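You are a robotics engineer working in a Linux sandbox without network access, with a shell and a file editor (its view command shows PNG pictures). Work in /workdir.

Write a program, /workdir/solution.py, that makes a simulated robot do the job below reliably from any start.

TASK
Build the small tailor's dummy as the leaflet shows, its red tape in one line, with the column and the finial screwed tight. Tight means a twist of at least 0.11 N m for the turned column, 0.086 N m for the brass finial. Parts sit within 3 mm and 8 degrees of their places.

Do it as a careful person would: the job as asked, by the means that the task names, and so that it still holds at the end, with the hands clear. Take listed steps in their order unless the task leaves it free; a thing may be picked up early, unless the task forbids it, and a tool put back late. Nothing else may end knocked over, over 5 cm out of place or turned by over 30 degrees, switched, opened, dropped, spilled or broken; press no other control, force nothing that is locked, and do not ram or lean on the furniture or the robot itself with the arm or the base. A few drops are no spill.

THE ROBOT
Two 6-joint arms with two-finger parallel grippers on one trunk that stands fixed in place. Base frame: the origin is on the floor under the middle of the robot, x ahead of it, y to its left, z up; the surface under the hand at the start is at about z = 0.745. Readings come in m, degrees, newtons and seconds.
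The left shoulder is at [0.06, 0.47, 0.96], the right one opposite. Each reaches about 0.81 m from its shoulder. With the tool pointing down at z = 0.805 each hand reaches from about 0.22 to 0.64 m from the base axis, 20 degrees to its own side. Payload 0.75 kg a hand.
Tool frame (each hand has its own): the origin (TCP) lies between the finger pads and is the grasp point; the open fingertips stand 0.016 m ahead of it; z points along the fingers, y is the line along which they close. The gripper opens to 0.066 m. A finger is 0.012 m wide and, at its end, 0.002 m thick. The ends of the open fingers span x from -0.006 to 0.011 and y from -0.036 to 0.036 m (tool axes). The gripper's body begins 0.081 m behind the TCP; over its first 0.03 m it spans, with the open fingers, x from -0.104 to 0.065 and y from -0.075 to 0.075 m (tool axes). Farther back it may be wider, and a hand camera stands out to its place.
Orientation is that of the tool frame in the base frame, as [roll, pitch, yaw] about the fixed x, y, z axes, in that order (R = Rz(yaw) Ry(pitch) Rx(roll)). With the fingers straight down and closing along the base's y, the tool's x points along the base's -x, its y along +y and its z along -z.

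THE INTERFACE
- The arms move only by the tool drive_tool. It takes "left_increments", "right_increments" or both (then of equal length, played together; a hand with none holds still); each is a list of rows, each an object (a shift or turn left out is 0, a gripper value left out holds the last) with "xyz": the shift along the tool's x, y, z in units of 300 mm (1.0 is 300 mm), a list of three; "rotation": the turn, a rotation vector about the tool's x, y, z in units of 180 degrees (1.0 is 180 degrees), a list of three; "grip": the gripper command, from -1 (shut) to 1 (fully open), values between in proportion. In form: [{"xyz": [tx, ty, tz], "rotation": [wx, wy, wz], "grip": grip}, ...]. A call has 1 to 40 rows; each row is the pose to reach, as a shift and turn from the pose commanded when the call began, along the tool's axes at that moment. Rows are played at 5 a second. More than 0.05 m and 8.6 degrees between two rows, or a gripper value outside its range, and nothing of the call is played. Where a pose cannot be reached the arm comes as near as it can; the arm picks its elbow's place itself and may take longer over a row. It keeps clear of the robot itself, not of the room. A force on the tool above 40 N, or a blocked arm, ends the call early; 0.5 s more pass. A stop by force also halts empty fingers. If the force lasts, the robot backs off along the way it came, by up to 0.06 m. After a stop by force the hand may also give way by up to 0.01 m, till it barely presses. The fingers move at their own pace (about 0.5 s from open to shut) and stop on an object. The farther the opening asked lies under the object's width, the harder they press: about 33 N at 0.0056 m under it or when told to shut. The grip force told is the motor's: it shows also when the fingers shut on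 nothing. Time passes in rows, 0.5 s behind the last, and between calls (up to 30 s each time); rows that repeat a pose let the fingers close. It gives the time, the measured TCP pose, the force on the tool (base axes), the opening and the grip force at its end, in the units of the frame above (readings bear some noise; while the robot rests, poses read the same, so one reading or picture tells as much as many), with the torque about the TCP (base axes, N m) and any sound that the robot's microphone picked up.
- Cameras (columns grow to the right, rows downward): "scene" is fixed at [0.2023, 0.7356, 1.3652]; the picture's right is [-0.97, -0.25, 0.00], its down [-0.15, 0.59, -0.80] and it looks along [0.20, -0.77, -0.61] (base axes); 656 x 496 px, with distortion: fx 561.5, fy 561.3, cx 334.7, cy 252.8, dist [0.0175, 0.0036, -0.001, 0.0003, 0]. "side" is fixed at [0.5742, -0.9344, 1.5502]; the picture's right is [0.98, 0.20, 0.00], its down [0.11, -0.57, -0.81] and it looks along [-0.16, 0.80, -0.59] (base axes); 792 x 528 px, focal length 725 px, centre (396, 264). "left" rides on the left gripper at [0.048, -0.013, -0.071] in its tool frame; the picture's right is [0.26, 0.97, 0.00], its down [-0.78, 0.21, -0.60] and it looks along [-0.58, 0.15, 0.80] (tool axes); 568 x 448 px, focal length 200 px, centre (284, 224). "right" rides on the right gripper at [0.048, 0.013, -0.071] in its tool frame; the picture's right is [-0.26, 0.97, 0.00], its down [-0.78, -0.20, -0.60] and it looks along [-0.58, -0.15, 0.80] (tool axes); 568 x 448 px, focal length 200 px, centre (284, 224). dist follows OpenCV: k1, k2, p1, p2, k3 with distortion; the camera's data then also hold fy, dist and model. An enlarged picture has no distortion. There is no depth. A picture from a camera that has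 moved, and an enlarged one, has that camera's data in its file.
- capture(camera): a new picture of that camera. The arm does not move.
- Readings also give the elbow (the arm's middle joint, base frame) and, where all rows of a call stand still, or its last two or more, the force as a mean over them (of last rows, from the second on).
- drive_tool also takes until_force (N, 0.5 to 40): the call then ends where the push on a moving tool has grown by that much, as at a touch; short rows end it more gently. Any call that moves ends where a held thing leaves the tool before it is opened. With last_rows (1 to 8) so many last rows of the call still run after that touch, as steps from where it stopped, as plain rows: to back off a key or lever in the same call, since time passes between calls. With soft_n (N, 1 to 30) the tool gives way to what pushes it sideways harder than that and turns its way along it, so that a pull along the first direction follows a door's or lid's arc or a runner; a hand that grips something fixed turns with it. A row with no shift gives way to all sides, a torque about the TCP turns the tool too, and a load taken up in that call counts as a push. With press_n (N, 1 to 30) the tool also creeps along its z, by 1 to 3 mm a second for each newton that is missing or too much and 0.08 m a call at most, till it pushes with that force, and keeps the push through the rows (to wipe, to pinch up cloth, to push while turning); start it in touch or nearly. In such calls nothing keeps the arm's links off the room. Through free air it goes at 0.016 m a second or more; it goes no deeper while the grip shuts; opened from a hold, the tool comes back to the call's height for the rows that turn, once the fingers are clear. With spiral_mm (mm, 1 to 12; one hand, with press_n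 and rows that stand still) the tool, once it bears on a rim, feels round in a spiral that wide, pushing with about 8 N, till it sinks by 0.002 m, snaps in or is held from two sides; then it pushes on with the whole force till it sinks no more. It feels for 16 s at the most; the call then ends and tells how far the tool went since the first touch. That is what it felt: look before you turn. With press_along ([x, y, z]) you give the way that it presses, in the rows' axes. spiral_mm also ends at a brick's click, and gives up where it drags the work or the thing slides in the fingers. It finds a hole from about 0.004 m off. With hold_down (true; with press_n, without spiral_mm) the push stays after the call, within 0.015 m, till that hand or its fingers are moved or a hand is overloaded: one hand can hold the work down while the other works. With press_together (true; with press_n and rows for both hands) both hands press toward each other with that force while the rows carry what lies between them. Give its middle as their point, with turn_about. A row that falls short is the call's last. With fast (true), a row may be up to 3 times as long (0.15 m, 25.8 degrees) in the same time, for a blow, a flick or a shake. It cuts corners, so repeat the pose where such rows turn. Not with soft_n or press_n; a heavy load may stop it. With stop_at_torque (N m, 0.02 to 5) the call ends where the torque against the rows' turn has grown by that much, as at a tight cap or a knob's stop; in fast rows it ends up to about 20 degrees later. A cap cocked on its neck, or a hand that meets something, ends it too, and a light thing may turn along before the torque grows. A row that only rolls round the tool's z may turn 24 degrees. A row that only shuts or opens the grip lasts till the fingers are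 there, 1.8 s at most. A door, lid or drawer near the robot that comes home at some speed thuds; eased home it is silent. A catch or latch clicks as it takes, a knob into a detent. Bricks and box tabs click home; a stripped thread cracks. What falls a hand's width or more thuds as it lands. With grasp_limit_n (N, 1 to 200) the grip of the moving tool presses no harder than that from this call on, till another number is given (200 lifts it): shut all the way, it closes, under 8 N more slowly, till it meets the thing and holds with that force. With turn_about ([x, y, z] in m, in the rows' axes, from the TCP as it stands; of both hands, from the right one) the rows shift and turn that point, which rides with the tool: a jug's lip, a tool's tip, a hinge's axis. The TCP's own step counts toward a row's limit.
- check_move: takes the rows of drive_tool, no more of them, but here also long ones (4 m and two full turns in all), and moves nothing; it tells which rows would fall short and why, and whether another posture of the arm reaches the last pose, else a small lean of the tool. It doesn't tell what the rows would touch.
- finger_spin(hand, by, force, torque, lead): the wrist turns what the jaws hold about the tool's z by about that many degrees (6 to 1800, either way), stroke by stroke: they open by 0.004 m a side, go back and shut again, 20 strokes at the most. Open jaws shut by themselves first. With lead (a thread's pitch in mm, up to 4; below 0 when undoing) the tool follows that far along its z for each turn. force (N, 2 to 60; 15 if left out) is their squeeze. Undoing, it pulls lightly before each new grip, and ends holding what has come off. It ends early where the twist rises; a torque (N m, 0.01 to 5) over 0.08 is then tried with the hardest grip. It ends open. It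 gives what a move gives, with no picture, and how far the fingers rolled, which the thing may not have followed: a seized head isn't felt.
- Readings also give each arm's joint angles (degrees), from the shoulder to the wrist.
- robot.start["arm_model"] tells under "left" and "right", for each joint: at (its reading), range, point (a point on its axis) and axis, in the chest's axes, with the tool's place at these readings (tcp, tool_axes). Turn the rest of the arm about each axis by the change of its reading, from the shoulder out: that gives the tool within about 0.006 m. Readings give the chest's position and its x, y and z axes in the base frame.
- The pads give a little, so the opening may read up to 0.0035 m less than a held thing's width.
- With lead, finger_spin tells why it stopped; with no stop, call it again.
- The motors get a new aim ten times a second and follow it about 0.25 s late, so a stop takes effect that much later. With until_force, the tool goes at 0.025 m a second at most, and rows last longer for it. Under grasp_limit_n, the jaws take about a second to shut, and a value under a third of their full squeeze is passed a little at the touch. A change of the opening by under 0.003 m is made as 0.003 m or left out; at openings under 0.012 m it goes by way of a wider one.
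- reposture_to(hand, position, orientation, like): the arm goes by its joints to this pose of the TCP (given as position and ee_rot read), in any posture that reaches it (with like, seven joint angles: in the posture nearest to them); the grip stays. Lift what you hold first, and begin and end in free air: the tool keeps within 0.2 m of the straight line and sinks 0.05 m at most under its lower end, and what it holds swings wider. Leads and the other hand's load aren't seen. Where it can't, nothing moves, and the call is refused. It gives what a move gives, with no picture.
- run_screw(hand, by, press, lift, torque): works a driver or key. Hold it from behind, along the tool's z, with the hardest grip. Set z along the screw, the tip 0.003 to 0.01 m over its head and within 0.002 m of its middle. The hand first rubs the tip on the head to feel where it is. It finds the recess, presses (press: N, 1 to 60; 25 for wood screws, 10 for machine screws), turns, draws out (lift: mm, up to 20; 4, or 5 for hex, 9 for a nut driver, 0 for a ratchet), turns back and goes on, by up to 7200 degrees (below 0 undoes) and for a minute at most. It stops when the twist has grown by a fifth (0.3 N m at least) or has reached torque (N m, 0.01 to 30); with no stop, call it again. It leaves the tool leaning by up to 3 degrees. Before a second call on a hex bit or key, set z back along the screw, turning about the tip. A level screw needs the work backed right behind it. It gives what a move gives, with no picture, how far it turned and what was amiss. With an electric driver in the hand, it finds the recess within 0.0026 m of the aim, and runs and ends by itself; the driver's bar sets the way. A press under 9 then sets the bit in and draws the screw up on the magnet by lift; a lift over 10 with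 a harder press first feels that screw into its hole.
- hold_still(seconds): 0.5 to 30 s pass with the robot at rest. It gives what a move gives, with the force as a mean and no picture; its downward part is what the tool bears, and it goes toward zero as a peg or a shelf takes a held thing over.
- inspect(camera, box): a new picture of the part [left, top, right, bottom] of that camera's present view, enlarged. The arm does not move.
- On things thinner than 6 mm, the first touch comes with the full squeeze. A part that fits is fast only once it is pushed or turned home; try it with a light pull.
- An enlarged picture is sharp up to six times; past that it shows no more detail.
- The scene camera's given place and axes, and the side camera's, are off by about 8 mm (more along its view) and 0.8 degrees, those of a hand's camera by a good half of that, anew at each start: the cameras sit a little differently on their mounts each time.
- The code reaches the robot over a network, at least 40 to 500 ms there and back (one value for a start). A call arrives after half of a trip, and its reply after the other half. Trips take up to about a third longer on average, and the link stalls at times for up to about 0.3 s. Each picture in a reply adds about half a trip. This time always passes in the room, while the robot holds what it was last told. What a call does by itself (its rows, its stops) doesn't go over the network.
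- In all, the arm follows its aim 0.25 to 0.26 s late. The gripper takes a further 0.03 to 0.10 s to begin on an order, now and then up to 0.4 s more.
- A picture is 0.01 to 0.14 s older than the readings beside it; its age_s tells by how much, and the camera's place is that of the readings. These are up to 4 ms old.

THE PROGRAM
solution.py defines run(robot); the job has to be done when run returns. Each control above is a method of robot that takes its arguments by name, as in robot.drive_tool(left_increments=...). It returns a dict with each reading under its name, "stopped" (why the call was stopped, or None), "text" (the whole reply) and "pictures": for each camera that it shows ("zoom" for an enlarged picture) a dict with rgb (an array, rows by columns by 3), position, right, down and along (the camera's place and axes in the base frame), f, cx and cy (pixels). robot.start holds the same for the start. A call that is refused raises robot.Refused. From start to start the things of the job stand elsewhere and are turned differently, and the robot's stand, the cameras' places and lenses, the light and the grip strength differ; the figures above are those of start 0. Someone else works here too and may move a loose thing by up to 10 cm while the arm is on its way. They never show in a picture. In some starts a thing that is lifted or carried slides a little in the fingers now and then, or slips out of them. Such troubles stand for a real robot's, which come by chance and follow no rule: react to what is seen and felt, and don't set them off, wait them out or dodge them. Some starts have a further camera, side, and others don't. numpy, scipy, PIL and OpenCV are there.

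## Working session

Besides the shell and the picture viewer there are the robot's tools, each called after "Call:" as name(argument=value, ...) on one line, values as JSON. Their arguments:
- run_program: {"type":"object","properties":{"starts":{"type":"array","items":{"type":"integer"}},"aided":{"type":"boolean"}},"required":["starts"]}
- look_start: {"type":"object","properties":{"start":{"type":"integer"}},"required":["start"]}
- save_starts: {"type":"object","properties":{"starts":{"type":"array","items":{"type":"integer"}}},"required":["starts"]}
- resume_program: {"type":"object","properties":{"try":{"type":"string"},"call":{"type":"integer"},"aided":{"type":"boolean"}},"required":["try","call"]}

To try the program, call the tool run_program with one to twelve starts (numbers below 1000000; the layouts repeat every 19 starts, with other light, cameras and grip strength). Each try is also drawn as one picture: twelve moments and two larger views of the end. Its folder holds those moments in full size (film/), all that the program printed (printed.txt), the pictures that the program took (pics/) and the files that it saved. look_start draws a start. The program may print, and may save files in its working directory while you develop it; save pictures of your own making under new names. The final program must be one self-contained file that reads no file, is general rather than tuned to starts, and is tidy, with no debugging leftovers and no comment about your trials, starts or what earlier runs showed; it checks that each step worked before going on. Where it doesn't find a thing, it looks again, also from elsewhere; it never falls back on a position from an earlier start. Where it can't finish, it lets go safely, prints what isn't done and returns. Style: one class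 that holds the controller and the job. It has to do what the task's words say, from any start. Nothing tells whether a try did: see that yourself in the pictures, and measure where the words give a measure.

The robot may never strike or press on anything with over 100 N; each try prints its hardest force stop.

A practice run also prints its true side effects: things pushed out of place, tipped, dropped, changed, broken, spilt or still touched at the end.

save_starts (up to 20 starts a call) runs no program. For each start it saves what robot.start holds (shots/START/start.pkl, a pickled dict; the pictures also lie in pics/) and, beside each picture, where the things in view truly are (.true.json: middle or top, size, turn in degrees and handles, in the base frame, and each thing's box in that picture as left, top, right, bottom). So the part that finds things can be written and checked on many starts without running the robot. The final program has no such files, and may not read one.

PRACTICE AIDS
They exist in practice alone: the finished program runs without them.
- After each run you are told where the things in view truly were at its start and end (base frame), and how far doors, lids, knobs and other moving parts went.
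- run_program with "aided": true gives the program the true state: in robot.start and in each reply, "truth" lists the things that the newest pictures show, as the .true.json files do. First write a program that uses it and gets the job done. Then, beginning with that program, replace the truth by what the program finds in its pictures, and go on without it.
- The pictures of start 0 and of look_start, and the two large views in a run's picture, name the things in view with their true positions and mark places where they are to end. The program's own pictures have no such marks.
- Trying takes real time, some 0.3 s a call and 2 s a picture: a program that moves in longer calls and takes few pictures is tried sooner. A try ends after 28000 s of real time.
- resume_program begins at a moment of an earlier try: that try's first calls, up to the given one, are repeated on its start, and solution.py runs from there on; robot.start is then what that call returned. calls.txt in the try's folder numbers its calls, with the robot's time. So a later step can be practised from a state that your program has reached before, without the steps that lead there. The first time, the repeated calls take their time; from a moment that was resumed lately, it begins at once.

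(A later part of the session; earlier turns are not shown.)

```bash
cd /workdir && cat dev/harness.py dev/sol_full.py dev/sol_resume.py; ls dev; sed -n 1,110p src/c_filter.py
```

```text
"""Dev helpers: truth comparison, picture overlays."""
import pickle, time, traceback, os
from main import *
import main
np.set_printoptions(precision=2,suppress=True,linewidth=170)
NAMES={'dummy foot':'foot','brass collar':'collar','hip block':'hip','waist block':'waist','chest block':'chest','shoulder block':'shoulder','neck block':'neck','neck disc':'disc','turned column':'column','brass finial':'finial'}
AXIS={'hip':-1.0,'waist':-0.5,'chest':2.6,'shoulder':2.0}
def truepose(t):
    n=NAMES[t['name']]
    R=rot_z(t['yaw']*DEG)
    if n=='column' and t['tilt']>45: R=R@rot_y(t['tilt']*DEG)
    return frame(R,np.array(t['centre'])-R[:,2]*SHAPES[n].height/2+R[:,1]*AXIS.get(n,0)*MM)
class Spy:
    def __init__(s,robot):
        s.r=robot; s.start=robot.start; s.Refused=robot.Refused; s.truth={}; s.other={}; s.n=0; s.age={}; s.take(robot.start); s.texts=[]; s.log=lambda *a:None
    def take(s,r):
        for t in r.get('truth') or []:
            if t['name'] in NAMES: s.truth[NAMES[t['name']]]=t; s.age[NAMES[t['name']]]=s.n
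            else: s.other[t['name']]=t
    def __getattr__(s,n):
        f=getattr(s.r,n)
        def g(**k):
            try: r=f(**k)
            except s.Refused as e: s.n+=1; s.log('REFUSED',n,e); raise
            s.n+=1; s.take(r); s.texts.append((s.n,n,{a:(b if 'increments' not in a else len(b)) for a,b in k.items()},r.get('text')))
            if r.get('stopped'): s.log('STOPPED',r['stopped'])
            for l in (r.get('text') or '').split('\n'):
                if 'sound' in l.lower() or 'thud' in l or 'crack' in l: s.log('SOUND',l)
            return r
        return g
def mm(v): return np.round(np.r_[v[:3]/MM,v[3:]/DEG],1)
def short(v): return '('+','.join('%g'%x for x in v)+')'
class Dev(DummyBuilder):
    verbose=False; keep=False
    def __init__(s,robot):
        s.shots=0; s.file=None
        super().__init__(Spy(robot))
        s.robot.log=s.note
    def note(s,*a):
        if s.file is None: s.file=open('log.txt','w')
        print('[%d t%.0f]'%(s.robot.n,s.reply['t']),*a,file=s.file,flush=True)
    def say(s,*a): print('[%d t%.0f]'%(s.robot.n,s.reply['t']),*a); s.note(*a)
    def seed(s,name):
        s.attach(name,None,truepose(s.robot.truth[name]),spread((1,1,.1),(.2,.2,3)) if name!='column' or s.robot.truth[name]['tilt']<45 else spread((.3,1,1),(3,1,1)))
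    def err(s,name):
        t=s.robot.truth.get(name)
        if t is None or name not in s.parent: return None
        P=s.pose(name); c=apply(P,middle(name)-[0,AXIS.get(name,0)*MM,0])
        return np.round(np.r_[(c-t['centre'])/MM,wrap(heading(P[:,0])-t['yaw']*DEG)/DEG if SHAPES[name].taped and t['tilt']<45 else wrap(heading(P[:,2])-t['yaw']*DEG)/DEG if t['tilt']>45 else 0,lean(P)/DEG-t['tilt']],1)
    def es(s,name):
        e=s.err(name); return name+(short(e) if e is not None else '?')
    def tr(s,name):
        t=s.robot.truth.get(name); return '%s %s yaw %s tilt %s'%(name,t['centre'],t['yaw'],t['tilt']) if t else name+'?'
    def fit(s,view,name,within=None):
        f=super().fit(view,name,within); s.shots+=1
        s.note('     fit %d %s %s'%(s.shots,view.camera,name),None if f is None else 'n %d share %.2f sur %.1f'%(f.count,f.share,f.surprise),s.es(name) if name in SHAPES else '')
        bad=f is None or f.count<22 or f.share<(0.65 if within else .55) or f.surprise>30
        if s.keep or bad:
            im=np.clip(view.image,0,255).astype(np.uint8).copy()
            if f is not None:
                o=s.outline_function(view,name)(f.pose)
                if len(o):
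                    px,nn=edge_pixels(view,f.pose,o); tg,fo,_=find_edges(view,o,px,nn,3); gd=fo&(np.linalg.norm(tg-px,axis=1)<1.5)
                    for u,g in zip(px,gd): cv2.circle(im,(int(round(u[0])),int(round(u[1]))),1,(0,255,255) if g else (255,0,255),-1)
            os.makedirs('o',exist_ok=True); cv2.imwrite('o/%03d_%s_%s.jpg'%(s.shots,view.camera,name),im[...,::-1])
        return f
    def finish(s):
        open('texts.txt','w').write('\n'.join('%s %s %s\n%s'%t for t in s.robot.texts))
class Logged(Dev):
    def job(s): s.run()
    def find(s,view,name,angles):
        super().find(view,name,angles); lying=name in s.parent and not upright(s.pose(name))
        if name in s.parent:
            e=s.err(name); s.note('found',view.camera,s.es(name),'lying' if lying else '')
            if e is not None and np.abs(e[:3]).max()>25: s.say('FALSE FIND',view.camera,s.es(name))
    def survey(s):
        super().survey()
        t=s.robot.other.get('leaflet'); c=s.leaflet[:43].mean(0); d=s.leaflet[42]-s.leaflet[0]
        le='' if t is None else short(np.round(np.r_[(c-apply(frame(rot_z((t['yaw']+90)*DEG),[*t['centre'][:2],TABLE_Z]),[-.0965,0,0]))[:2]/MM,heading(d)/DEG-t['yaw']-180]))
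        s.note('survey',*[s.es(n)+('' if s.tape_known(n) else '*') for n in SHAPES])
        odd=[s.es(n)+('' if s.tape_known(n) else '*') for n in SHAPES if n not in s.parent or not s.tape_known(n) or s.err(n) is not None and (np.abs(s.err(n)[:3]).max()>4 or abs(s.err(n)[3])>6)]
        s.say('survey',*odd,'leaflet',le,'cpu %.0f'%time.process_time())
    def forget(s,name):
        if traceback.extract_stack(limit=2)[0].name!='recognise': s.say('forget',s.es(name),traceback.extract_stack(limit=2)[0].name)
        super().forget(name)
    def watch(s,h,*a,**k):
        r=super().watch(h,*a,**k); s.note('watch',h,r); return r
    def take_hold(s,n,g):
        s.note('take',g.hand,g.tilt,s.es(n),s.tr(n)); super().take_hold(n,g); s.note('held gap %.1f'%(s.gap(g.hand)/MM),s.es(n),s.tr(n))
    def check_hold(s,h,n,c):
        a=inverse(s.pose(h))@s.pose(n); e=s.es(n)
        try: return super().check_hold(h,n,c)
        finally: s.note('check_hold',e,'->',s.es(n),'moved',short(mm(between(a,inverse(s.pose(h))@s.pose(n)))),'gap %.1f'%(s.gap(h)/MM))
    def put(s,h,n,P):
        s.note('put',n,P[:3,3]); super().put(h,n,P); s.note('put done',s.es(n),s.tr(n))
    def nudge(s,n):
        s.say('nudge',s.es(n),s.tr(n)); r=super().nudge(n); s.note('nudged',r,s.tr(n)); return r
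    def slide_foot(s,g,w): super().slide_foot(g,w); s.note('slid',s.es('foot'),s.tr('foot'))
    def misfit(s,n):
        m=super().misfit(n); s.note('misfit',n,'aside %.1f above %.1f lean %.1f turn %.1f'%(m.aside/MM,m.above/MM,m.lean/DEG,m.turn/DEG),s.es(n),s.tr(n),[s.reply[h+'_ft_force'] for h in SIDE if s.carrier(n)==h]); return m
    def creep(s,h,*t,**k):
        a=(s.pose(h)-t[-1])[:3,3]/MM; super().creep(h,*t,**k); s.note('creep',h,len(t),short(np.round(a,1)),'->',short(np.round((s.pose(h)-t[-1])[:3,3]/MM,1)),s.reply[h+'_ft_force'])
    def twist(s,h,r):
        t=super().twist(h,r); s.note('   twist',r,'%.3f'%t,'q6 %.0f'%(s.joints[h][5]/DEG)); return t
    def regrip(s,n): super().regrip(n); s.note('regrip',s.es(n),s.tr(n),s.tr('shoulder' if n=='finial' else 'foot'))
    def add(s,n):
        s.note('ADD',n); super().add(n); s.note('added',s.es(n),s.tr(n))
    def build(s):
        try: super().build()
        except Trouble as e:
            s.say('recover',repr(e),' < '.join('%s:%d'%(f.name,f.lineno) for f in traceback.extract_tb(e.__traceback__)[::-1][:5] if 'main' in f.filename)); s.troubles=getattr(s,'troubles',0)+1
            if s.troubles>s.patience: raise RuntimeError('enough')
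            raise
    patience=12
    def finish(s):
        super().finish(); s.say('end cpu %.0f'%time.process_time(),' '.join('%s %.0f'%(n[:3],s.robot.truth[n]['yaw']) for n in ('hip','waist','chest','shoulder','neck') if n in s.robot.truth))
def launch(cls,robot):
    b=cls(robot)
    try: b.job()
    except Exception as e: b.say('EXC',repr(e),' < '.join('%s:%d'%(f.name,f.lineno) for f in traceback.extract_tb(e.__traceback__)[::-1][:7]))
    finally: b.finish()
import sys; sys.path.insert(0,'/workdir/dev')
from harness import *
def run(robot):
    if MASK(int(abs(robot.start['left_position'][0])*1e4+.5)):
        robot.start['pictures'].pop('side',None); print('side masked')
    launch(Logged,robot)
MASK=lambda k: k%2
import sys; sys.path.insert(0,'/workdir/dev')
from harness import *
LEAF=dict(centre=[.704,.132],yaw=-84)
class Wrap:
    def __init__(s,r,start): s.r=r; s.start=start
    def __getattr__(s,n): return getattr(s.r,n)
class Resumed(Logged):
    def job(s):
        for hand in SIDE:
            s.reposture(hand,s.joints[hand])
            for gap in (0.02,FULL_GAP): s.grip(hand,gap); s.gauge_camera(hand)
        T=s.robot.truth; t=s.robot.other.get('leaflet',LEAF)
        s.leaflet=apply(frame(rot_z((t['yaw']+90)*DEG),[*t['centre'][:2],TABLE_Z])@shift(x=-.0965),BOARD)
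        s.attach('foot',None,truepose(T['foot']),spread((5,5,.1),(.2,.2,1))); s.built=['foot']; s.site=s.pose('foot')[:2,3]; s.look('foot',s.fixed_cameras)
        for n in ORDER[1:]:
            if n not in T and n!='collar' or n in T and math.dist(T[n]['centre'][:2],T['foot']['centre'][:2])>.012: break
            s.attach(n,None,truepose(T[n]) if n in T else s.seat(n),spread(1,1)); s.mount(n,0,spread((.35,.35,.2),(.2,.2,1))); s.built.append(n); s.look(n,s.fixed_cameras)
        s.surveyed=True; s.say('resumed with',s.built); s.run()
def run(robot):
    start=dict(robot.hold_still(seconds=.5)); pics={}; truth=[]
    for c in ('scene','side','left','right'):
        try: r=robot.capture(camera=c)
        except robot.Refused: continue
        pics[c]=r['pictures'][c]; truth+=r['truth']
    start['pictures']=pics; start['truth']=truth
    launch(Resumed,Wrap(robot,start))
__pycache__
bad.py
colfit.py
cols.pkl
dbg.py
devlog.py
dry.py
ed.py
exp.py
exp2.py
exp_col.py
exp_col2.py
fake.py
fall.py
fallwhy.py
final_044.py
final_050.py
final_054.py
fingerfit.py
fitstat.py
fric.py
harness.py
kin.py
kinfit.py
kinfit2.py
main.py
pics.py
revote.py
rings.pkl
seq.py
shapefit.py
sheet.py
sol_drop.py
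sol_full.py
sol_resume.py
sol_ring.py
sol_survey.py
sol_tape.py
src_044
src_050
src_054
state.pkl
view.py
vis.py
where.py
# -------------------------------------------------------------------- the robot

BACK_OFF, LIFT = 0.055, 0.03
# How far a part that cannot be grasped is pushed, and how far apart the fingers are for that.
NUDGE, NUDGE_GAP = 0.06, 0.012
TILTS = (0, 15, -15, 30, -30, 42, -42, 54, -54)
FLEX = spread(0.5, 0.1)
# How much of a part's outline has to be found for it to count as seen.
SHARE = 0.55
TABLE = np.mgrid[0.16:0.8:0.005, -0.53:0.86:0.005, 0:1].reshape(3, -1).T
# Where the hands' cameras are pointed in turn to see the whole table.
SURVEY = [('left', 0.42, 0.18), ('left', 0.55, 0.42), ('left', 0.3, 0.55),
          ('right', 0.36, 0.08), ('right', 0.55, -0.05), ('right', 0.36, -0.3)]
# Where else they are pointed when a part is missing.
OUTSKIRTS = [('left', 0.6, 0.1), ('left', 0.24, 0.2), ('left', 0.3, 0.75), ('left', 0.62, 0.68),
             ('right', 0.6, -0.35), ('right', 0.24, -0.12)]
# How far tightening the finial turns the neck on its tenon.
NECK_PLAY = 3.5 * DEG
# How far the wrist rolls to either side in screwing.
STROKE = 145 * DEG
BUILDER, HELPER = 'left', 'right'


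class Trouble(Exception):
    """A step did not work."""


class DummyBuilder:
    """Knows where everything is, moves the arms and does the job."""

    def __init__(self, robot):
        self.robot, self.reply = robot, robot.start
        pictures = robot.start['pictures']
        self.fixed_cameras = [camera for camera in ('scene', 'side') if camera in pictures]
        self.lens = {camera: picture_lens(p) for camera, p in pictures.items()}
        self.size = {camera: np.array(p['rgb'].shape[1::-1]) for camera, p in pictures.items()}
        self.gains = {camera: white_balance(p) for camera, p in pictures.items()}
        self.cloud = {name: skin(name, 5 * MM)[0] for name in SHAPES}
        self.leaflet = np.mgrid[0.55:0.56, -0.2:0.56:0.01, TABLE_Z:1.02:0.01].reshape(3, -1).T
        self.tape, self.built, self.site, self.taken_from = {}, [], None, None
        self.surveyed, self.last_seen, self.setbacks = False, {}, 0
        self.random = np.random.default_rng(0)

        # Every frame hangs on a parent and has six error states; an arm has nine more.
        frames = [*SIDE, *(camera + ' camera' for camera in pictures), *SHAPES]
        self.slot = {name: np.arange(6 * i, 6 * i + 6) for i, name in enumerate(frames)}
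        for i, hand in enumerate(SIDE):
            self.slot[hand + ' arm'] = 6 * len(frames) + np.arange(9 * i, 9 * i + 9)
        self.state = np.zeros(6 * len(frames) + 18)
        self.covariance = np.zeros((len(self.state),) * 2)
        self.parent, self.offset = {}, {}
        self.joints, self.command, self.extra_lag = {}, {}, {}
        for hand in SIDE:
            self.attach(hand, None, self.tool_reading(hand), FLEX)
            self.loosen(hand + ' arm', np.append(np.array([1.2, 0.6, 0.6, 2.5, 2.5, 2.5]) * DEG,
                                                 [4.5 * MM] * 3))
            self.attach(hand + ' camera', hand,
                        inverse(self.offset[hand]) @ picture_pose(pictures[hand]),
                        spread((4, 4, 7), 0.45))
            self.joints[hand] = solve_arm(hand, self.offset[hand])
            self.command[hand] = None
            self.extra_lag[hand] = np.zeros((2, 6))
        for camera in self.fixed_cameras:
            self.attach(camera + ' camera', None, picture_pose(pictures[camera]),
                        spread((7, 7, 12), 0.7))

    # ---- the filter

    def attach(self, name, parent, offset, deviations):
        """Starts a frame's estimate afresh, at an offset from its parent."""
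        slot = self.slot[name]
        self.parent[name], self.offset[name] = parent, offset
        self.state[slot] = self.covariance[slot] = self.covariance[:, slot] = 0
        self.loosen(name, deviations)

    def hand_over(self, name, parent, deviations):
        self.attach(name, parent, inverse(self.pose(parent)) @ self.pose(name), deviations)

    def loosen(self, name, deviations):
        self.covariance[self.slot[name], self.slot[name]] += deviations ** 2

    def redefine(self, name, change):
        """Moves a frame within its body and keeps what is known about it."""
        slot, axes = self.slot[name], np.kron(np.eye(2), change[:3, :3].T)
        self.offset[name] = self.offset[name] @ from_vector(self.state[slot]) @ change
        self.state[slot] = 0
        self.covariance[slot] = axes @ self.covariance[slot]
        self.covariance[:, slot] = self.covariance[:, slot] @ axes.T

    def forget(self, name):
        """Gives up a part's place, and those of the parts that were built on it."""
        lost = self.built[self.built.index(name):] if name in self.built else []
        self.built = [part for part in self.built if part not in lost]
        self.last_seen[name] = self.pose(name)[:2, 3]
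        for part in [part for part in self.parts() if {name, *lost} & set(self.chain(part))]:
            del self.parent[part]

    def chain(self, name):
        return [] if name is None else [name, *self.chain(self.parent[name])]

    def parts(self):
        return [name for name in SHAPES if name in self.parent]

    def pose(self, name, state=None):
        """The best estimate of a frame in the base frame."""
        if name is None:
            return np.eye(4)
        state = self.state if state is None else state
        pose = self.offset[name] @ from_vector(state[self.slot[name]])
        if name not in SIDE:
```

```bash
cd /workdir && sed -n 230,340p src/b_vision.py | grep -n "def grasps" ; grep -n "def grasps\|^HOLDS\|def swung\|FINGER_ROOM =" src/*.py; cat dev/dry.py dev/fall.py dev/fallwhy.py dev/fake.py
```

```text
56:def grasps(name, pose, tilts, spare=FINGER_ROOM):
src/b_vision.py:256:HOLDS = {'foot': (26.7, 3.2, 8), 'column': (55, 7, 30), 'collar': (5.7, 4.2, 42),
src/b_vision.py:263:FINGER_ROOM = 9 * MM
src/b_vision.py:285:def grasps(name, pose, tilts, spare=FINGER_ROOM):
src/b_vision.py:305:def swung(axes, tool, angle):
import sys; sys.path[:0]=['/workdir/dev','/workdir']
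from fake import *
class D(Dev):
    verbose=False
    def look(s,name,cameras,*a,**k): return list(cameras)*2
    def note(s,*a): pass
    def keep_track(s): pass
    def survey(s):
        for n in SHAPES: s.seed(n)
        t=s.robot.r.things.get('leaflet',dict(yaw=-90,centre=[.74,.08]))
        s.leaflet=apply(frame(rot_z((t['yaw']+90)*DEG),[*t['centre'][:2],TABLE_Z])@shift(x=-.0965),BOARD)
        if s.robot.truth['column']['tilt']>45: s.attach('column',None,frame(s.pose('column')[:3,:3],s.pose('column')[:3,3]),spread(1,1))
        s.log=[]; s.surveyed=True
        for h in SIDE: s.reposture(h,s.joints[h])
        for h,x,y in SURVEY:
            s.park(OTHER[h])
            if not s.watch(h,[(x,y,TABLE_Z)],.32,60*DEG): s.log.append('NOWATCH%s'%((h,x,y),))
    def watch(s,h,p,*a,**k):
        r=super().watch(h,p,*a,**k)
        if not r: s.log.append('NOWATCH')
        return r
    def take_hold(s,n,g): s.w=g.width; s.log.append('%s:%s%d'%(n[:3],g.hand[0],g.tilt)); super().take_hold(n,g)
    def put(s,h,n,P): s.log[-1]+='>(%d,%d)'%tuple(P[:2,3]*100); super().put(h,n,P)
    def slide_foot(s,g,w): super().slide_foot(g,w); s.log[-1]+='>(%d,%d)'%tuple(s.pose('foot')[:2,3]*100)
    def grip(s,h,gap,force=200): super().grip(h,gap or (.042 if force==15 else s.w))
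    def forget(s,n): pass
    def nudge(s,n):
        r=super().nudge(n); s.log.append('NUDGE>(%d,%d)'%tuple(s.pose(n)[:2,3]*100) if r else 'NONUDGE'); return r
    def confirm(s,n,c):
        P=s.pose(n)
        if 45*DEG<lean(P)<135*DEG and abs(P[2,0])>.7 and SHAPES[n].tenon is not None:
            s.attach(n,None,shift(*P[:2,3])@laid(n,rot_z(heading(P[:,2])+math.pi/2)@rot_x(FALLEN[n][0]*DEG)),spread(1,1))
        return c
    def screw(s,n): s.k=0; super().screw(n)
    def plan_slide(s):
        r=super().plan_slide()
        if r: s.log.append('[y%.1f]'%abs((s.pose('foot')@r[0].tool)[:2,1]@unit(r[1][:2])))
        return r
    def twist(s,h,r): s.k+=1; return .05 if s.k<30 else .3
    def build(s):
        try: super().build()
        except Trouble as e: raise RuntimeError(str(e)) from e
    def is_seated(s,n): return True
    def misfit(s,n):
        m=super().misfit(n); m.aside*=m.aside>.01; return m
for n in map(int,sys.argv[1:]):
    t=time.time(); b=D(Fake(n))
    try: b.run()
    except Exception as e: print('EXC',repr(e),' < '.join('%s:%d'%(f.name,f.lineno) for f in traceback.extract_tb(e.__traceback__)[::-1][:5]))
    print(n,'%.0fs sim %.0f'%(time.time()-t,b.reply['t']),' '.join(b.log),flush=True)
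"""Offline: a part lies at a random place when its turn comes; can it be brought to its seat?"""
import sys; args=sys.argv[1:]; sys.argv=sys.argv[:1]; sys.path.insert(0,'/workdir/dev')
from dry import *
import copy, multiprocessing as mp
def prepared(n):
    b=D(Fake(n)); b.survey(); b.place_foot()
    for name in ORDER[1:]: b.prepare(name)
    b.clear_hands(); return b
def scene(n,k,b0):
    rng=np.random.default_rng(1000*n+k)
    b=copy.copy(b0)
    for f in ('state','covariance','parent','offset','joints','command','extra_lag','built'): setattr(b,f,copy.deepcopy(getattr(b0,f)))
    b.robot=Spy(copy.deepcopy(b0.robot.r)); b.log=[]
    name=rng.choice(['column']*4+['finial']*2+['neck']*2+ORDER[2:])
    for p in ORDER[1:ORDER.index(name)]:
        b.attach(p,None,b.seat(p),spread(.3,.3)); b.mount(p,0,spread(.3,.3)); b.built.append(p)
    lying=name in LYING_HOLDS and rng.random()<{'column':.9,'finial':.7,'neck':.5,'collar':.1,'disc':.1}.get(name,.3)
    around=b.surroundings(BUILDER,ignore=[name]); poses=resting_poses(name,rng.choice(FALLEN[name]) if lying else 0)
    edge=b.leaflet[:43]
    while True:
        P=shift(rng.uniform(.2,.64),rng.uniform(-.25,.72))@frame(rot_z(rng.uniform(0,6.3)))@poses[rng.integers(len(poses))]
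        pts=apply(P,b.cloud[name])
        near=edge[np.argmin(np.linalg.norm(edge[:,:2]-P[:2,3],axis=1))]
        if P[0,3]>near[0] and abs(P[1,3]-near[1])<.02: continue
        if CLOSE and around.tree.query(pts)[0].min()>.012: continue
        if around.tree.query(pts)[0].min()>.003 and all(math.dist(P[:2,3],b.pose(o)[:2,3])>SHAPES[o].rings[:,2].max() for o in b.parts() if o!=name) and pts[:,0].min()>.175: break
    b.attach(name,None,P,on_table(P,1,1)); return b,name,lying,P
def trial(n):
    b0=prepared(n); out=[]
    for k in range(N):
        b,name,lying,P=scene(n,k,b0); t=time.time()
        for b.setbacks in range(1,10):
            try:
                plan=b.prepare(name); r='ok' if plan else 'FAIL'
                if plan: b.pick(name,plan[0]); b.go(plan[0].hand,b.tool_for(name,b.seat(name)@shift(z=b.headroom(name)+.02)@plan[1]))
            except Trouble as e: r='TROUBLE '+str(e)
            if r=='ok': break
            b.clear_hands()
        r+=' '*0; b.log.append('s%d'%b.setbacks)
        c=apply(P,middle(name)); d=b0.surroundings(BUILDER,ignore=[name])
        out.append((n,k,name,round(lean(P)/DEG),r,np.round(c[:2],3),round(heading(P[:,2 if lying else 0])/DEG),' '.join(b.log),round(time.time()-t,1)))
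    return out
N=12; CLOSE=bool(os.environ.get('CLOSE'))
if __name__=='__main__':
    N=int(args[0]); ns=list(map(int,args[1:])) or range(19)
    with mp.Pool(2) as p: res=[]; [(res.extend(o),[print(*r,flush=True) for r in o if r[4]!='ok' or r[-1]>40]) for o in p.imap_unordered(trial,ns)]
    pickle.dump(res,open('/tmp/fall.pkl','wb'))
    print(sum(r[4]=='ok' for r in res),'of',len(res),'max time',max(r[-1] for r in res),'mean moves',np.mean([len(r[7].split()) for r in res]))
import sys; cases=[tuple(map(int,a.split(':'))) for a in sys.argv[1:]]; sys.path.insert(0,'/workdir/dev')
from fall import *
cache={}
for n,k in cases:
    if n not in cache: cache[n]=prepared(n)
    b,name,lying,P=scene(n,k,cache[n]); around=b.surroundings('left',ignore=[name]); c=apply(P,middle(name))
    near=sorted((round(cKDTree(apply(b.pose(o),b.cloud[o])).query(apply(P,b.cloud[name]))[0].min()/MM),o) for o in b.parts() if o!=name)[:2]
    print(n,k,name,lying,np.round(c[:2],3),'axis',round(heading(P[:,2])/DEG),'near',near,'leaflet',round(cKDTree(b.leaflet).query(apply(P,b.cloud[name]))[0].min()/MM),'foot',b.pose('foot')[:2,3])
    rows=[]
    for h in SIDE:
        for g in grasps(name,P,TILTS):
            ps=np.array([b.joints_for(h,p) for p in (P@g.tool,P@g.tool@shift(z=-BACK_OFF),shift(z=LIFT)@P@g.tool)])
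            if all(in_range(p) for p in ps): rows.append('%s%d/%.1f:%d%s'%(h[0],g.tilt,g.tool[2,2],min(b.clearance(h,p,g.opening,around,False) for p in ps)/MM,'' if b.ease(h,P@g.tool,g.opening,around) is None else '*'))
    print('    ',len(list(grasps(name,P,TILTS))),' '.join(rows[:30]))
"""Kinematic stand-in for the robot: no pictures, no contact."""
from harness import *
import json,glob,copy
def layout(s):
    th={}
    for f in glob.glob(f'/workdir/shots/{s}/pics/*.true.json'):
        for t in json.load(open(f))['things']: th[t['name']]=t
    return th
class Fake:
    class Refused(Exception): pass
    def __init__(s,n,things=None):
        s.start=pickle.load(open(f'/workdir/shots/{n}/start.pkl','rb')); s.things=things or layout(n); s.start['truth']=list(s.things.values())
        s.q={h:np.radians(np.array(s.start[h+'_joint angles'])[[0,1,3,4,5,6]]) for h in SIDE}; s.cmd={h:forward(h,s.q[h]) for h in SIDE}; s.gap={h:.066 for h in SIDE}; s.t=0; s.dir={h:np.zeros(6) for h in SIDE}
    def reply(s):
        r={'stopped':None,'text':'','t':s.t}
        for h in SIDE:
            M=forward(h,s.q[h]); r[h+'_position']=M[:3,3].tolist(); r[h+'_ee_rot']=Rotation.from_matrix(M[:3,:3]).as_euler('xyz',degrees=True).tolist()
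            r[h+'_finger_gap']=s.gap[h]; r[h+'_ft_force']=[0,0,0]; r[h+'_mean force']=[0,0,0]; r[h+'_ft_torque']=[0,0,0]; r[h+'_grip_force']=0
        return r
    def goto(s,h,M):
        c=solve_arm(h,M); lo=c+joint_lag(h,c,1); hi=c+joint_lag(h,c,-1); s.q[h]=np.clip(s.q[h],lo,hi)
    def drive_tool(s,**k):
        for h in SIDE:
            rows=k.get(h+'_increments')
            if rows is None: continue
            assert 1<=len(rows)<=40
            C=prev=s.cmd[h]
            for row in rows:
                M=C@from_vector(np.r_[np.array(row.get('xyz',[0,0,0]))*.3,np.array(row.get('rotation',[0,0,0]))*np.pi]); w=between(prev,M); prev=M
                if np.linalg.norm(w[:3])>.05 or (np.linalg.norm(w[3:])>8.6*DEG and (np.linalg.norm(w[3:5])>1e-3 or abs(w[5])>24*DEG)): raise s.Refused('row too long %s'%mm(w))
                s.goto(h,M); s.t+=.2
                if 'grip' in row: s.gap[h]=.033*(row['grip']+1)
            s.cmd[h]=prev
        s.t+=.5; return s.reply()
    def reposture_to(s,hand,position,orientation,like=None):
        s.cmd[hand]=frame(Rotation.from_euler('xyz',orientation,degrees=True).as_matrix(),position); s.goto(hand,s.cmd[hand]); s.t+=1; return s.reply()
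    def hold_still(s,seconds): s.t+=seconds; return s.reply()
    def capture(s,camera): return s.reply()
class Blind:
    def look(s,name,cameras,*a,**k): return list(cameras)
    def look_at_fingers(s,h): return True
    def snap(s,*a): pass
    def finish(s): pass
```

```bash
cd /workdir && sed -n 250,315p src/b_vision.py; nproc; cat runs/054_start244/calls.txt | sed -n 150,300p | awk '{printf "%s:%s:%s ", $1,$2,substr($4,1,5)}' | fold -w 200; ls runs/054_start244/pics | wc -l; cat dev/sheet.py
```

```text
# ----------------------------------------------------------------------- grasps

# Per part, in mm: the height at which the pads take it, how far the fingertips
# reach below that, and its width there across y and, for a tenon, across x.
HOLDS = {'foot': (26.7, 3.2, 8), 'column': (55, 7, 30), 'collar': (5.7, 4.2, 42),
         'hip': (50.5, 4.2, 13, 24), 'waist': (45.5, 4.2, 13, 24), 'chest': (42.5, 4.2, 13, 24),
         'shoulder': (48.5, 4.2, 9, 14), 'neck': (15, 8, 28, 28), 'disc': (5.6, 4.1, 31),
         'finial': (13, 8, 24)}
LYING_HOLDS = {'column': [(69, 7, 9), (31, 7, 27)], 'collar': [(5, 6, 42)], 'hip': [(54.5, 5, 24)],
               'waist': [(49.5, 5, 24)], 'chest': [(46.5, 5, 24)], 'shoulder': [(52.5, 5, 14)],
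               'neck': [(15, 7, 28)], 'disc': [(4.8, 6, 31)], 'finial': [(14, 6, 24)]}
FINGER_ROOM = 9 * MM
PAD = np.array([(3 + side * (9 - z / 5), 0, z) for z in range(-14, 17, 2)
                for side in np.linspace(-1, 1, 7)]) * MM


def pinches(name, pose):
    """The lines along which the jaws can close on a resting part, each with its hold."""
    part = SHAPES[name]
    if upright(pose) or upside_down(pose) and not part.taped:
        height, depth, *widths = HOLDS[name]
        lines = [rot_z(heading(pose[:, 0]) + k * math.pi / 8)[:, 1] for k in range(16)]
        return [(line, (height, depth, widths[k // 4 % len(widths)]))
                for k, line in enumerate(lines) if k % 4 == 0 or part.tenon is None]
    if upside_down(pose):
        ways = [(pose[:3, 1], (4, 6, 2 * part.rings[1:3, 2].max() / MM))]
    else:
        ways = [(unit(np.cross([0, 0, 1], pose[:3, 2])), hold) for hold in LYING_HOLDS[name]]
        end_to_end = np.array([part.height / 2, min(part.radius / 2, 9 * MM), part.height]) / MM
        ways += [(pose[:3, 2], end_to_end)] if part.height < FULL_GAP else []
    return [(side * line, hold) for line, hold in ways for side in (1, -1)]


def grasps(name, pose, tilts, spare=FINGER_ROOM):
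    """Ways to take a resting part, each as a tool pose in its frame."""
    for tilt, (line, hold) in itertools.product(tilts, pinches(name, pose)):
        height, depth, width = np.array(hold) * MM
        ahead = unit(np.cross(line, [0, 0, 1]))
        jaws, axes = np.column_stack([ahead, line, np.cross(ahead, line)]), rot_y(tilt * DEG) @ DOWN
        pad = PAD @ axes.T
        lowest = pad[:, 2].min()
        touch = np.append(pad[pad[:, 2] < lowest + 2 * depth, :2].mean(0), lowest + depth)
        if name in THREADS and tilt == 0:
            touch[:2] = 0
        tool = inverse(pose) @ frame(jaws @ axes, apply(pose, [0, 0, height]) - jaws @ touch)
        aside = np.array([0, width / 2 + 2 * MM, 0])
        pads = apply(tool, np.vstack([PAD + aside, PAD - aside]))
        if upright(pose) or (apply(pose, pads)[:, 2].min() > TABLE_Z + 3 * MM
                             and not contains(name, pads).any()):
            yield SimpleNamespace(tool=tool, width=width, tilt=tilt,
                                  opening=min(width + 2 * spare, FULL_GAP))


def swung(axes, tool, angle):
    """A held part's axes after a turn about the jaws' line that leaves the tool the steeper."""
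    turns = axes @ Rotation.from_rotvec(np.outer([angle, -angle], tool[:3, 1])).as_matrix()
    return min(turns, key=lambda turn: turn[2] @ tool[:3, 2])


# --------------------------------------------------------------------- pictures

# Per material: the colour under the light that shows the cloth in its own, and
# the spread of redness, blueness and brightness.
COLOURS = np.array([
2
150:162.9:inspe 151:165.0:drive 152:166.5:drive 153:175.3:drive 154:177.4:drive 155:178.8:drive 156:180.3:drive 157:182.5:drive 158:182.8:inspe 159:183.2:inspe 160:183.6:inspe 161:184.0:inspe 162:185.
8:drive 163:186.7:repos 164:192.9:drive 165:193.2:inspe 166:193.6:inspe 167:194.1:inspe 168:196.0:drive 169:196.2:inspe 170:196.7:inspe 171:197.2:inspe 172:199.3:drive 173:200.7:drive 174:202.1:drive 
175:203.6:drive 176:205.6:drive 177:205.8:inspe 178:206.2:inspe 179:206.7:inspe 180:207.8:repos 181:210.8:drive 182:211.8:repos 183:215.2:drive 184:216.7:drive 185:217.0:inspe 186:217.6:inspe 187:220.
0:inspe 188:220.4:inspe 189:220.8:inspe 190:223.0:drive 191:224.0:repos 192:228.0:drive 193:229.7:drive 194:230.0:inspe 195:230.4:inspe 196:230.9:inspe 197:233.0:drive 198:233.2:inspe 199:233.7:inspe 
200:234.2:inspe 201:236.3:drive 202:237.6:drive 203:238.9:drive 204:240.5:drive 205:242.4:drive 206:242.7:inspe 207:243.1:inspe 208:244.3:repos 209:246.0:drive 210:247.0:repos 211:251.0:drive 212:252.
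6:drive 213:252.9:inspe 214:253.4:inspe 215:255.8:inspe 216:256.2:inspe 217:256.7:inspe 218:257.3:inspe 219:259.5:drive 220:260.4:repos 221:263.6:drive 222:265.9:drive 223:266.2:inspe 224:266.6:inspe 
225:267.1:inspe 226:269.4:drive 227:273.5:drive 228:275.7:drive 229:276.6:repos 230:280.0:drive 231:281.5:drive 232:281.8:inspe 233:282.4:inspe 234:284.8:inspe 235:285.2:inspe 236:285.7:inspe 237:286.
3:inspe 238:289.0:drive 239:289.9:repos 240:293.1:drive 241:296.0:drive 242:297.8:drive 243:298.0:inspe 244:298.6:inspe 245:300.6:drive 246:300.9:inspe 247:301.4:inspe 248:303.7:drive 249:305.0:drive 
250:306.4:drive 251:307.9:drive 252:309.9:drive 253:310.1:inspe 254:310.7:inspe 255:312.1:repos 256:319.0:drive 257:324.8:drive 258:327.1:drive 259:327.3:inspe 260:327.9:inspe 261:329.8:drive 262:331.
5:drive 263:333.1:drive 264:335.2:drive 265:335.5:inspe 266:336.0:inspe 267:336.6:inspe 268:337.6:inspe 269:339.5:repos 270:345.8:drive 271:349.0:drive 272:350.5:drive 273:350.8:inspe 274:352.0:inspe 
275:352.6:inspe 276:353.0:inspe 277:354.2:repos 278:357.3:drive 279:357.6:inspe 280:359.3:inspe 281:361.2:repos 282:364.4:drive 283:365.7:drive 284:365.9:inspe 285:367.0:inspe 286:367.6:inspe 287:368.
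1:inspe 288:369.2:repos 289:372.4:drive 290:372.6:inspe 291:374.4:inspe 292:376.4:repos 293:379.3:drive 294:380.7:drive 295:380.9:inspe 296:382.6:inspe 297:383.2:inspe 298:383.6:inspe 299:384.8:repos 
300:387.7:drive 486
import sys,cv2,numpy as np,glob,os
run,out,a,b=sys.argv[1],sys.argv[2],int(sys.argv[3]),int(sys.argv[4]); W=int(sys.argv[5]) if len(sys.argv)>5 else 6
ims=[]
for n in range(a,b+1):
    f=f'runs/{run}/pics/{n:03d}_zoom.png'
    if os.path.exists(f):
        w=1500//W; im=cv2.resize(cv2.imread(f),(w,w*3//4),interpolation=cv2.INTER_AREA); cv2.putText(im,str(n),(3,18),0,.6,(0,255,255),2); ims.append(im)
ims+= [ims[0]*0]*(-len(ims)%W)
cv2.imwrite(out,np.vstack([np.hstack(ims[i:i+W]) for i in range(0,len(ims),W)]))
```

```bash
cd /workdir && ls runs/054_start244/pics | tail -12; ls runs/054_start244/film; python dev/sheet.py 054_start244 /tmp/s.jpg 165 215 6
```

```text
470_zoom.json
470_zoom.png
471_zoom.json
471_zoom.png
472_zoom.json
472_zoom.png
473_zoom.json
473_zoom.png
474_zoom.json
474_zoom.png
475_zoom.json
475_zoom.png
00_0s.png
01_22s.png
02_44s.png
03_78s.png
04_105s.png
05_137s.png
06_175s.png
07_218s.png
08_269s.png
09_374s.png
10_466s.png
11_566s.png
```

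View /tmp/s.jpg

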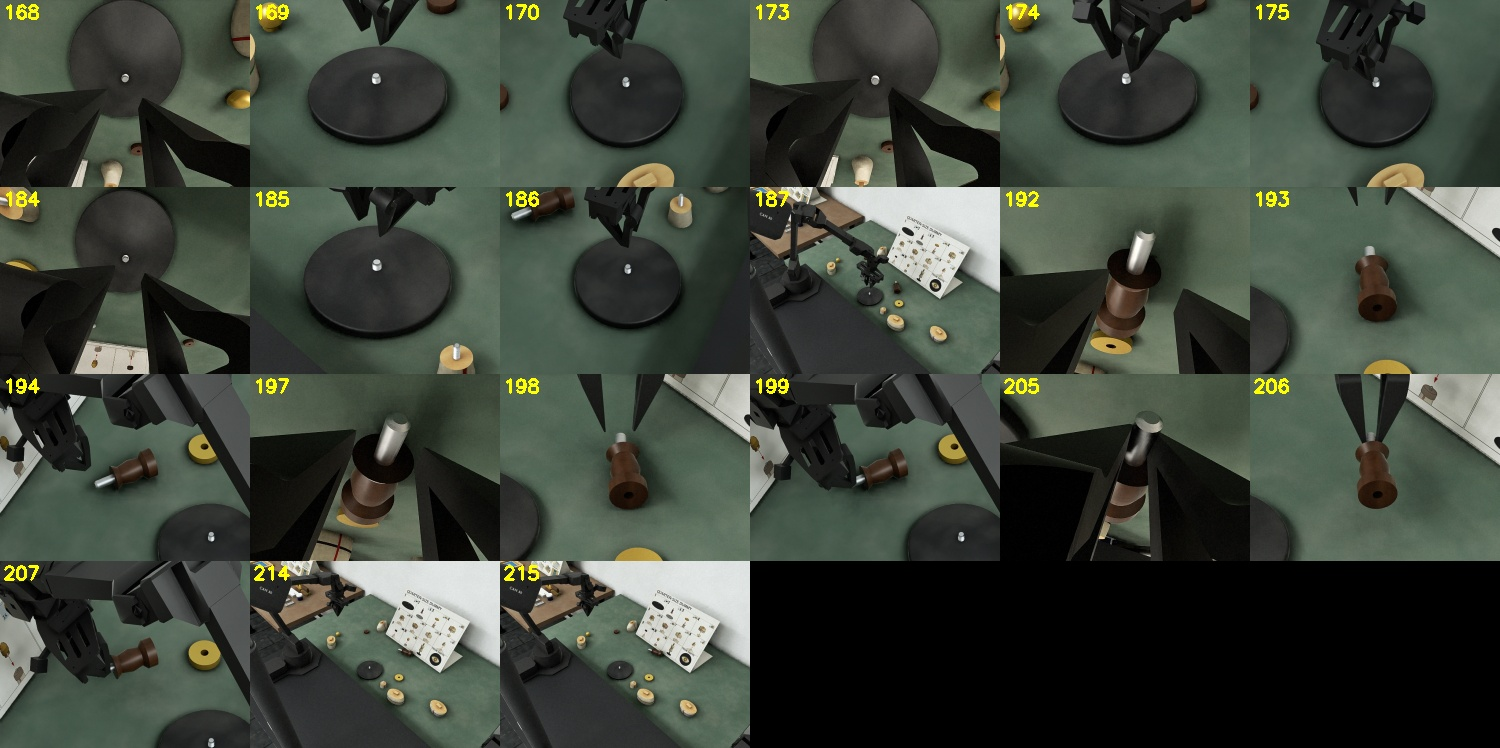

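```bash
cd /workdir && python dev/sheet.py 054_start244 /tmp/s.jpg 216 262 6; python dev/sheet.py 054_start244 /tmp/s2.jpg 445 475 4
```

```text
(no output)
```

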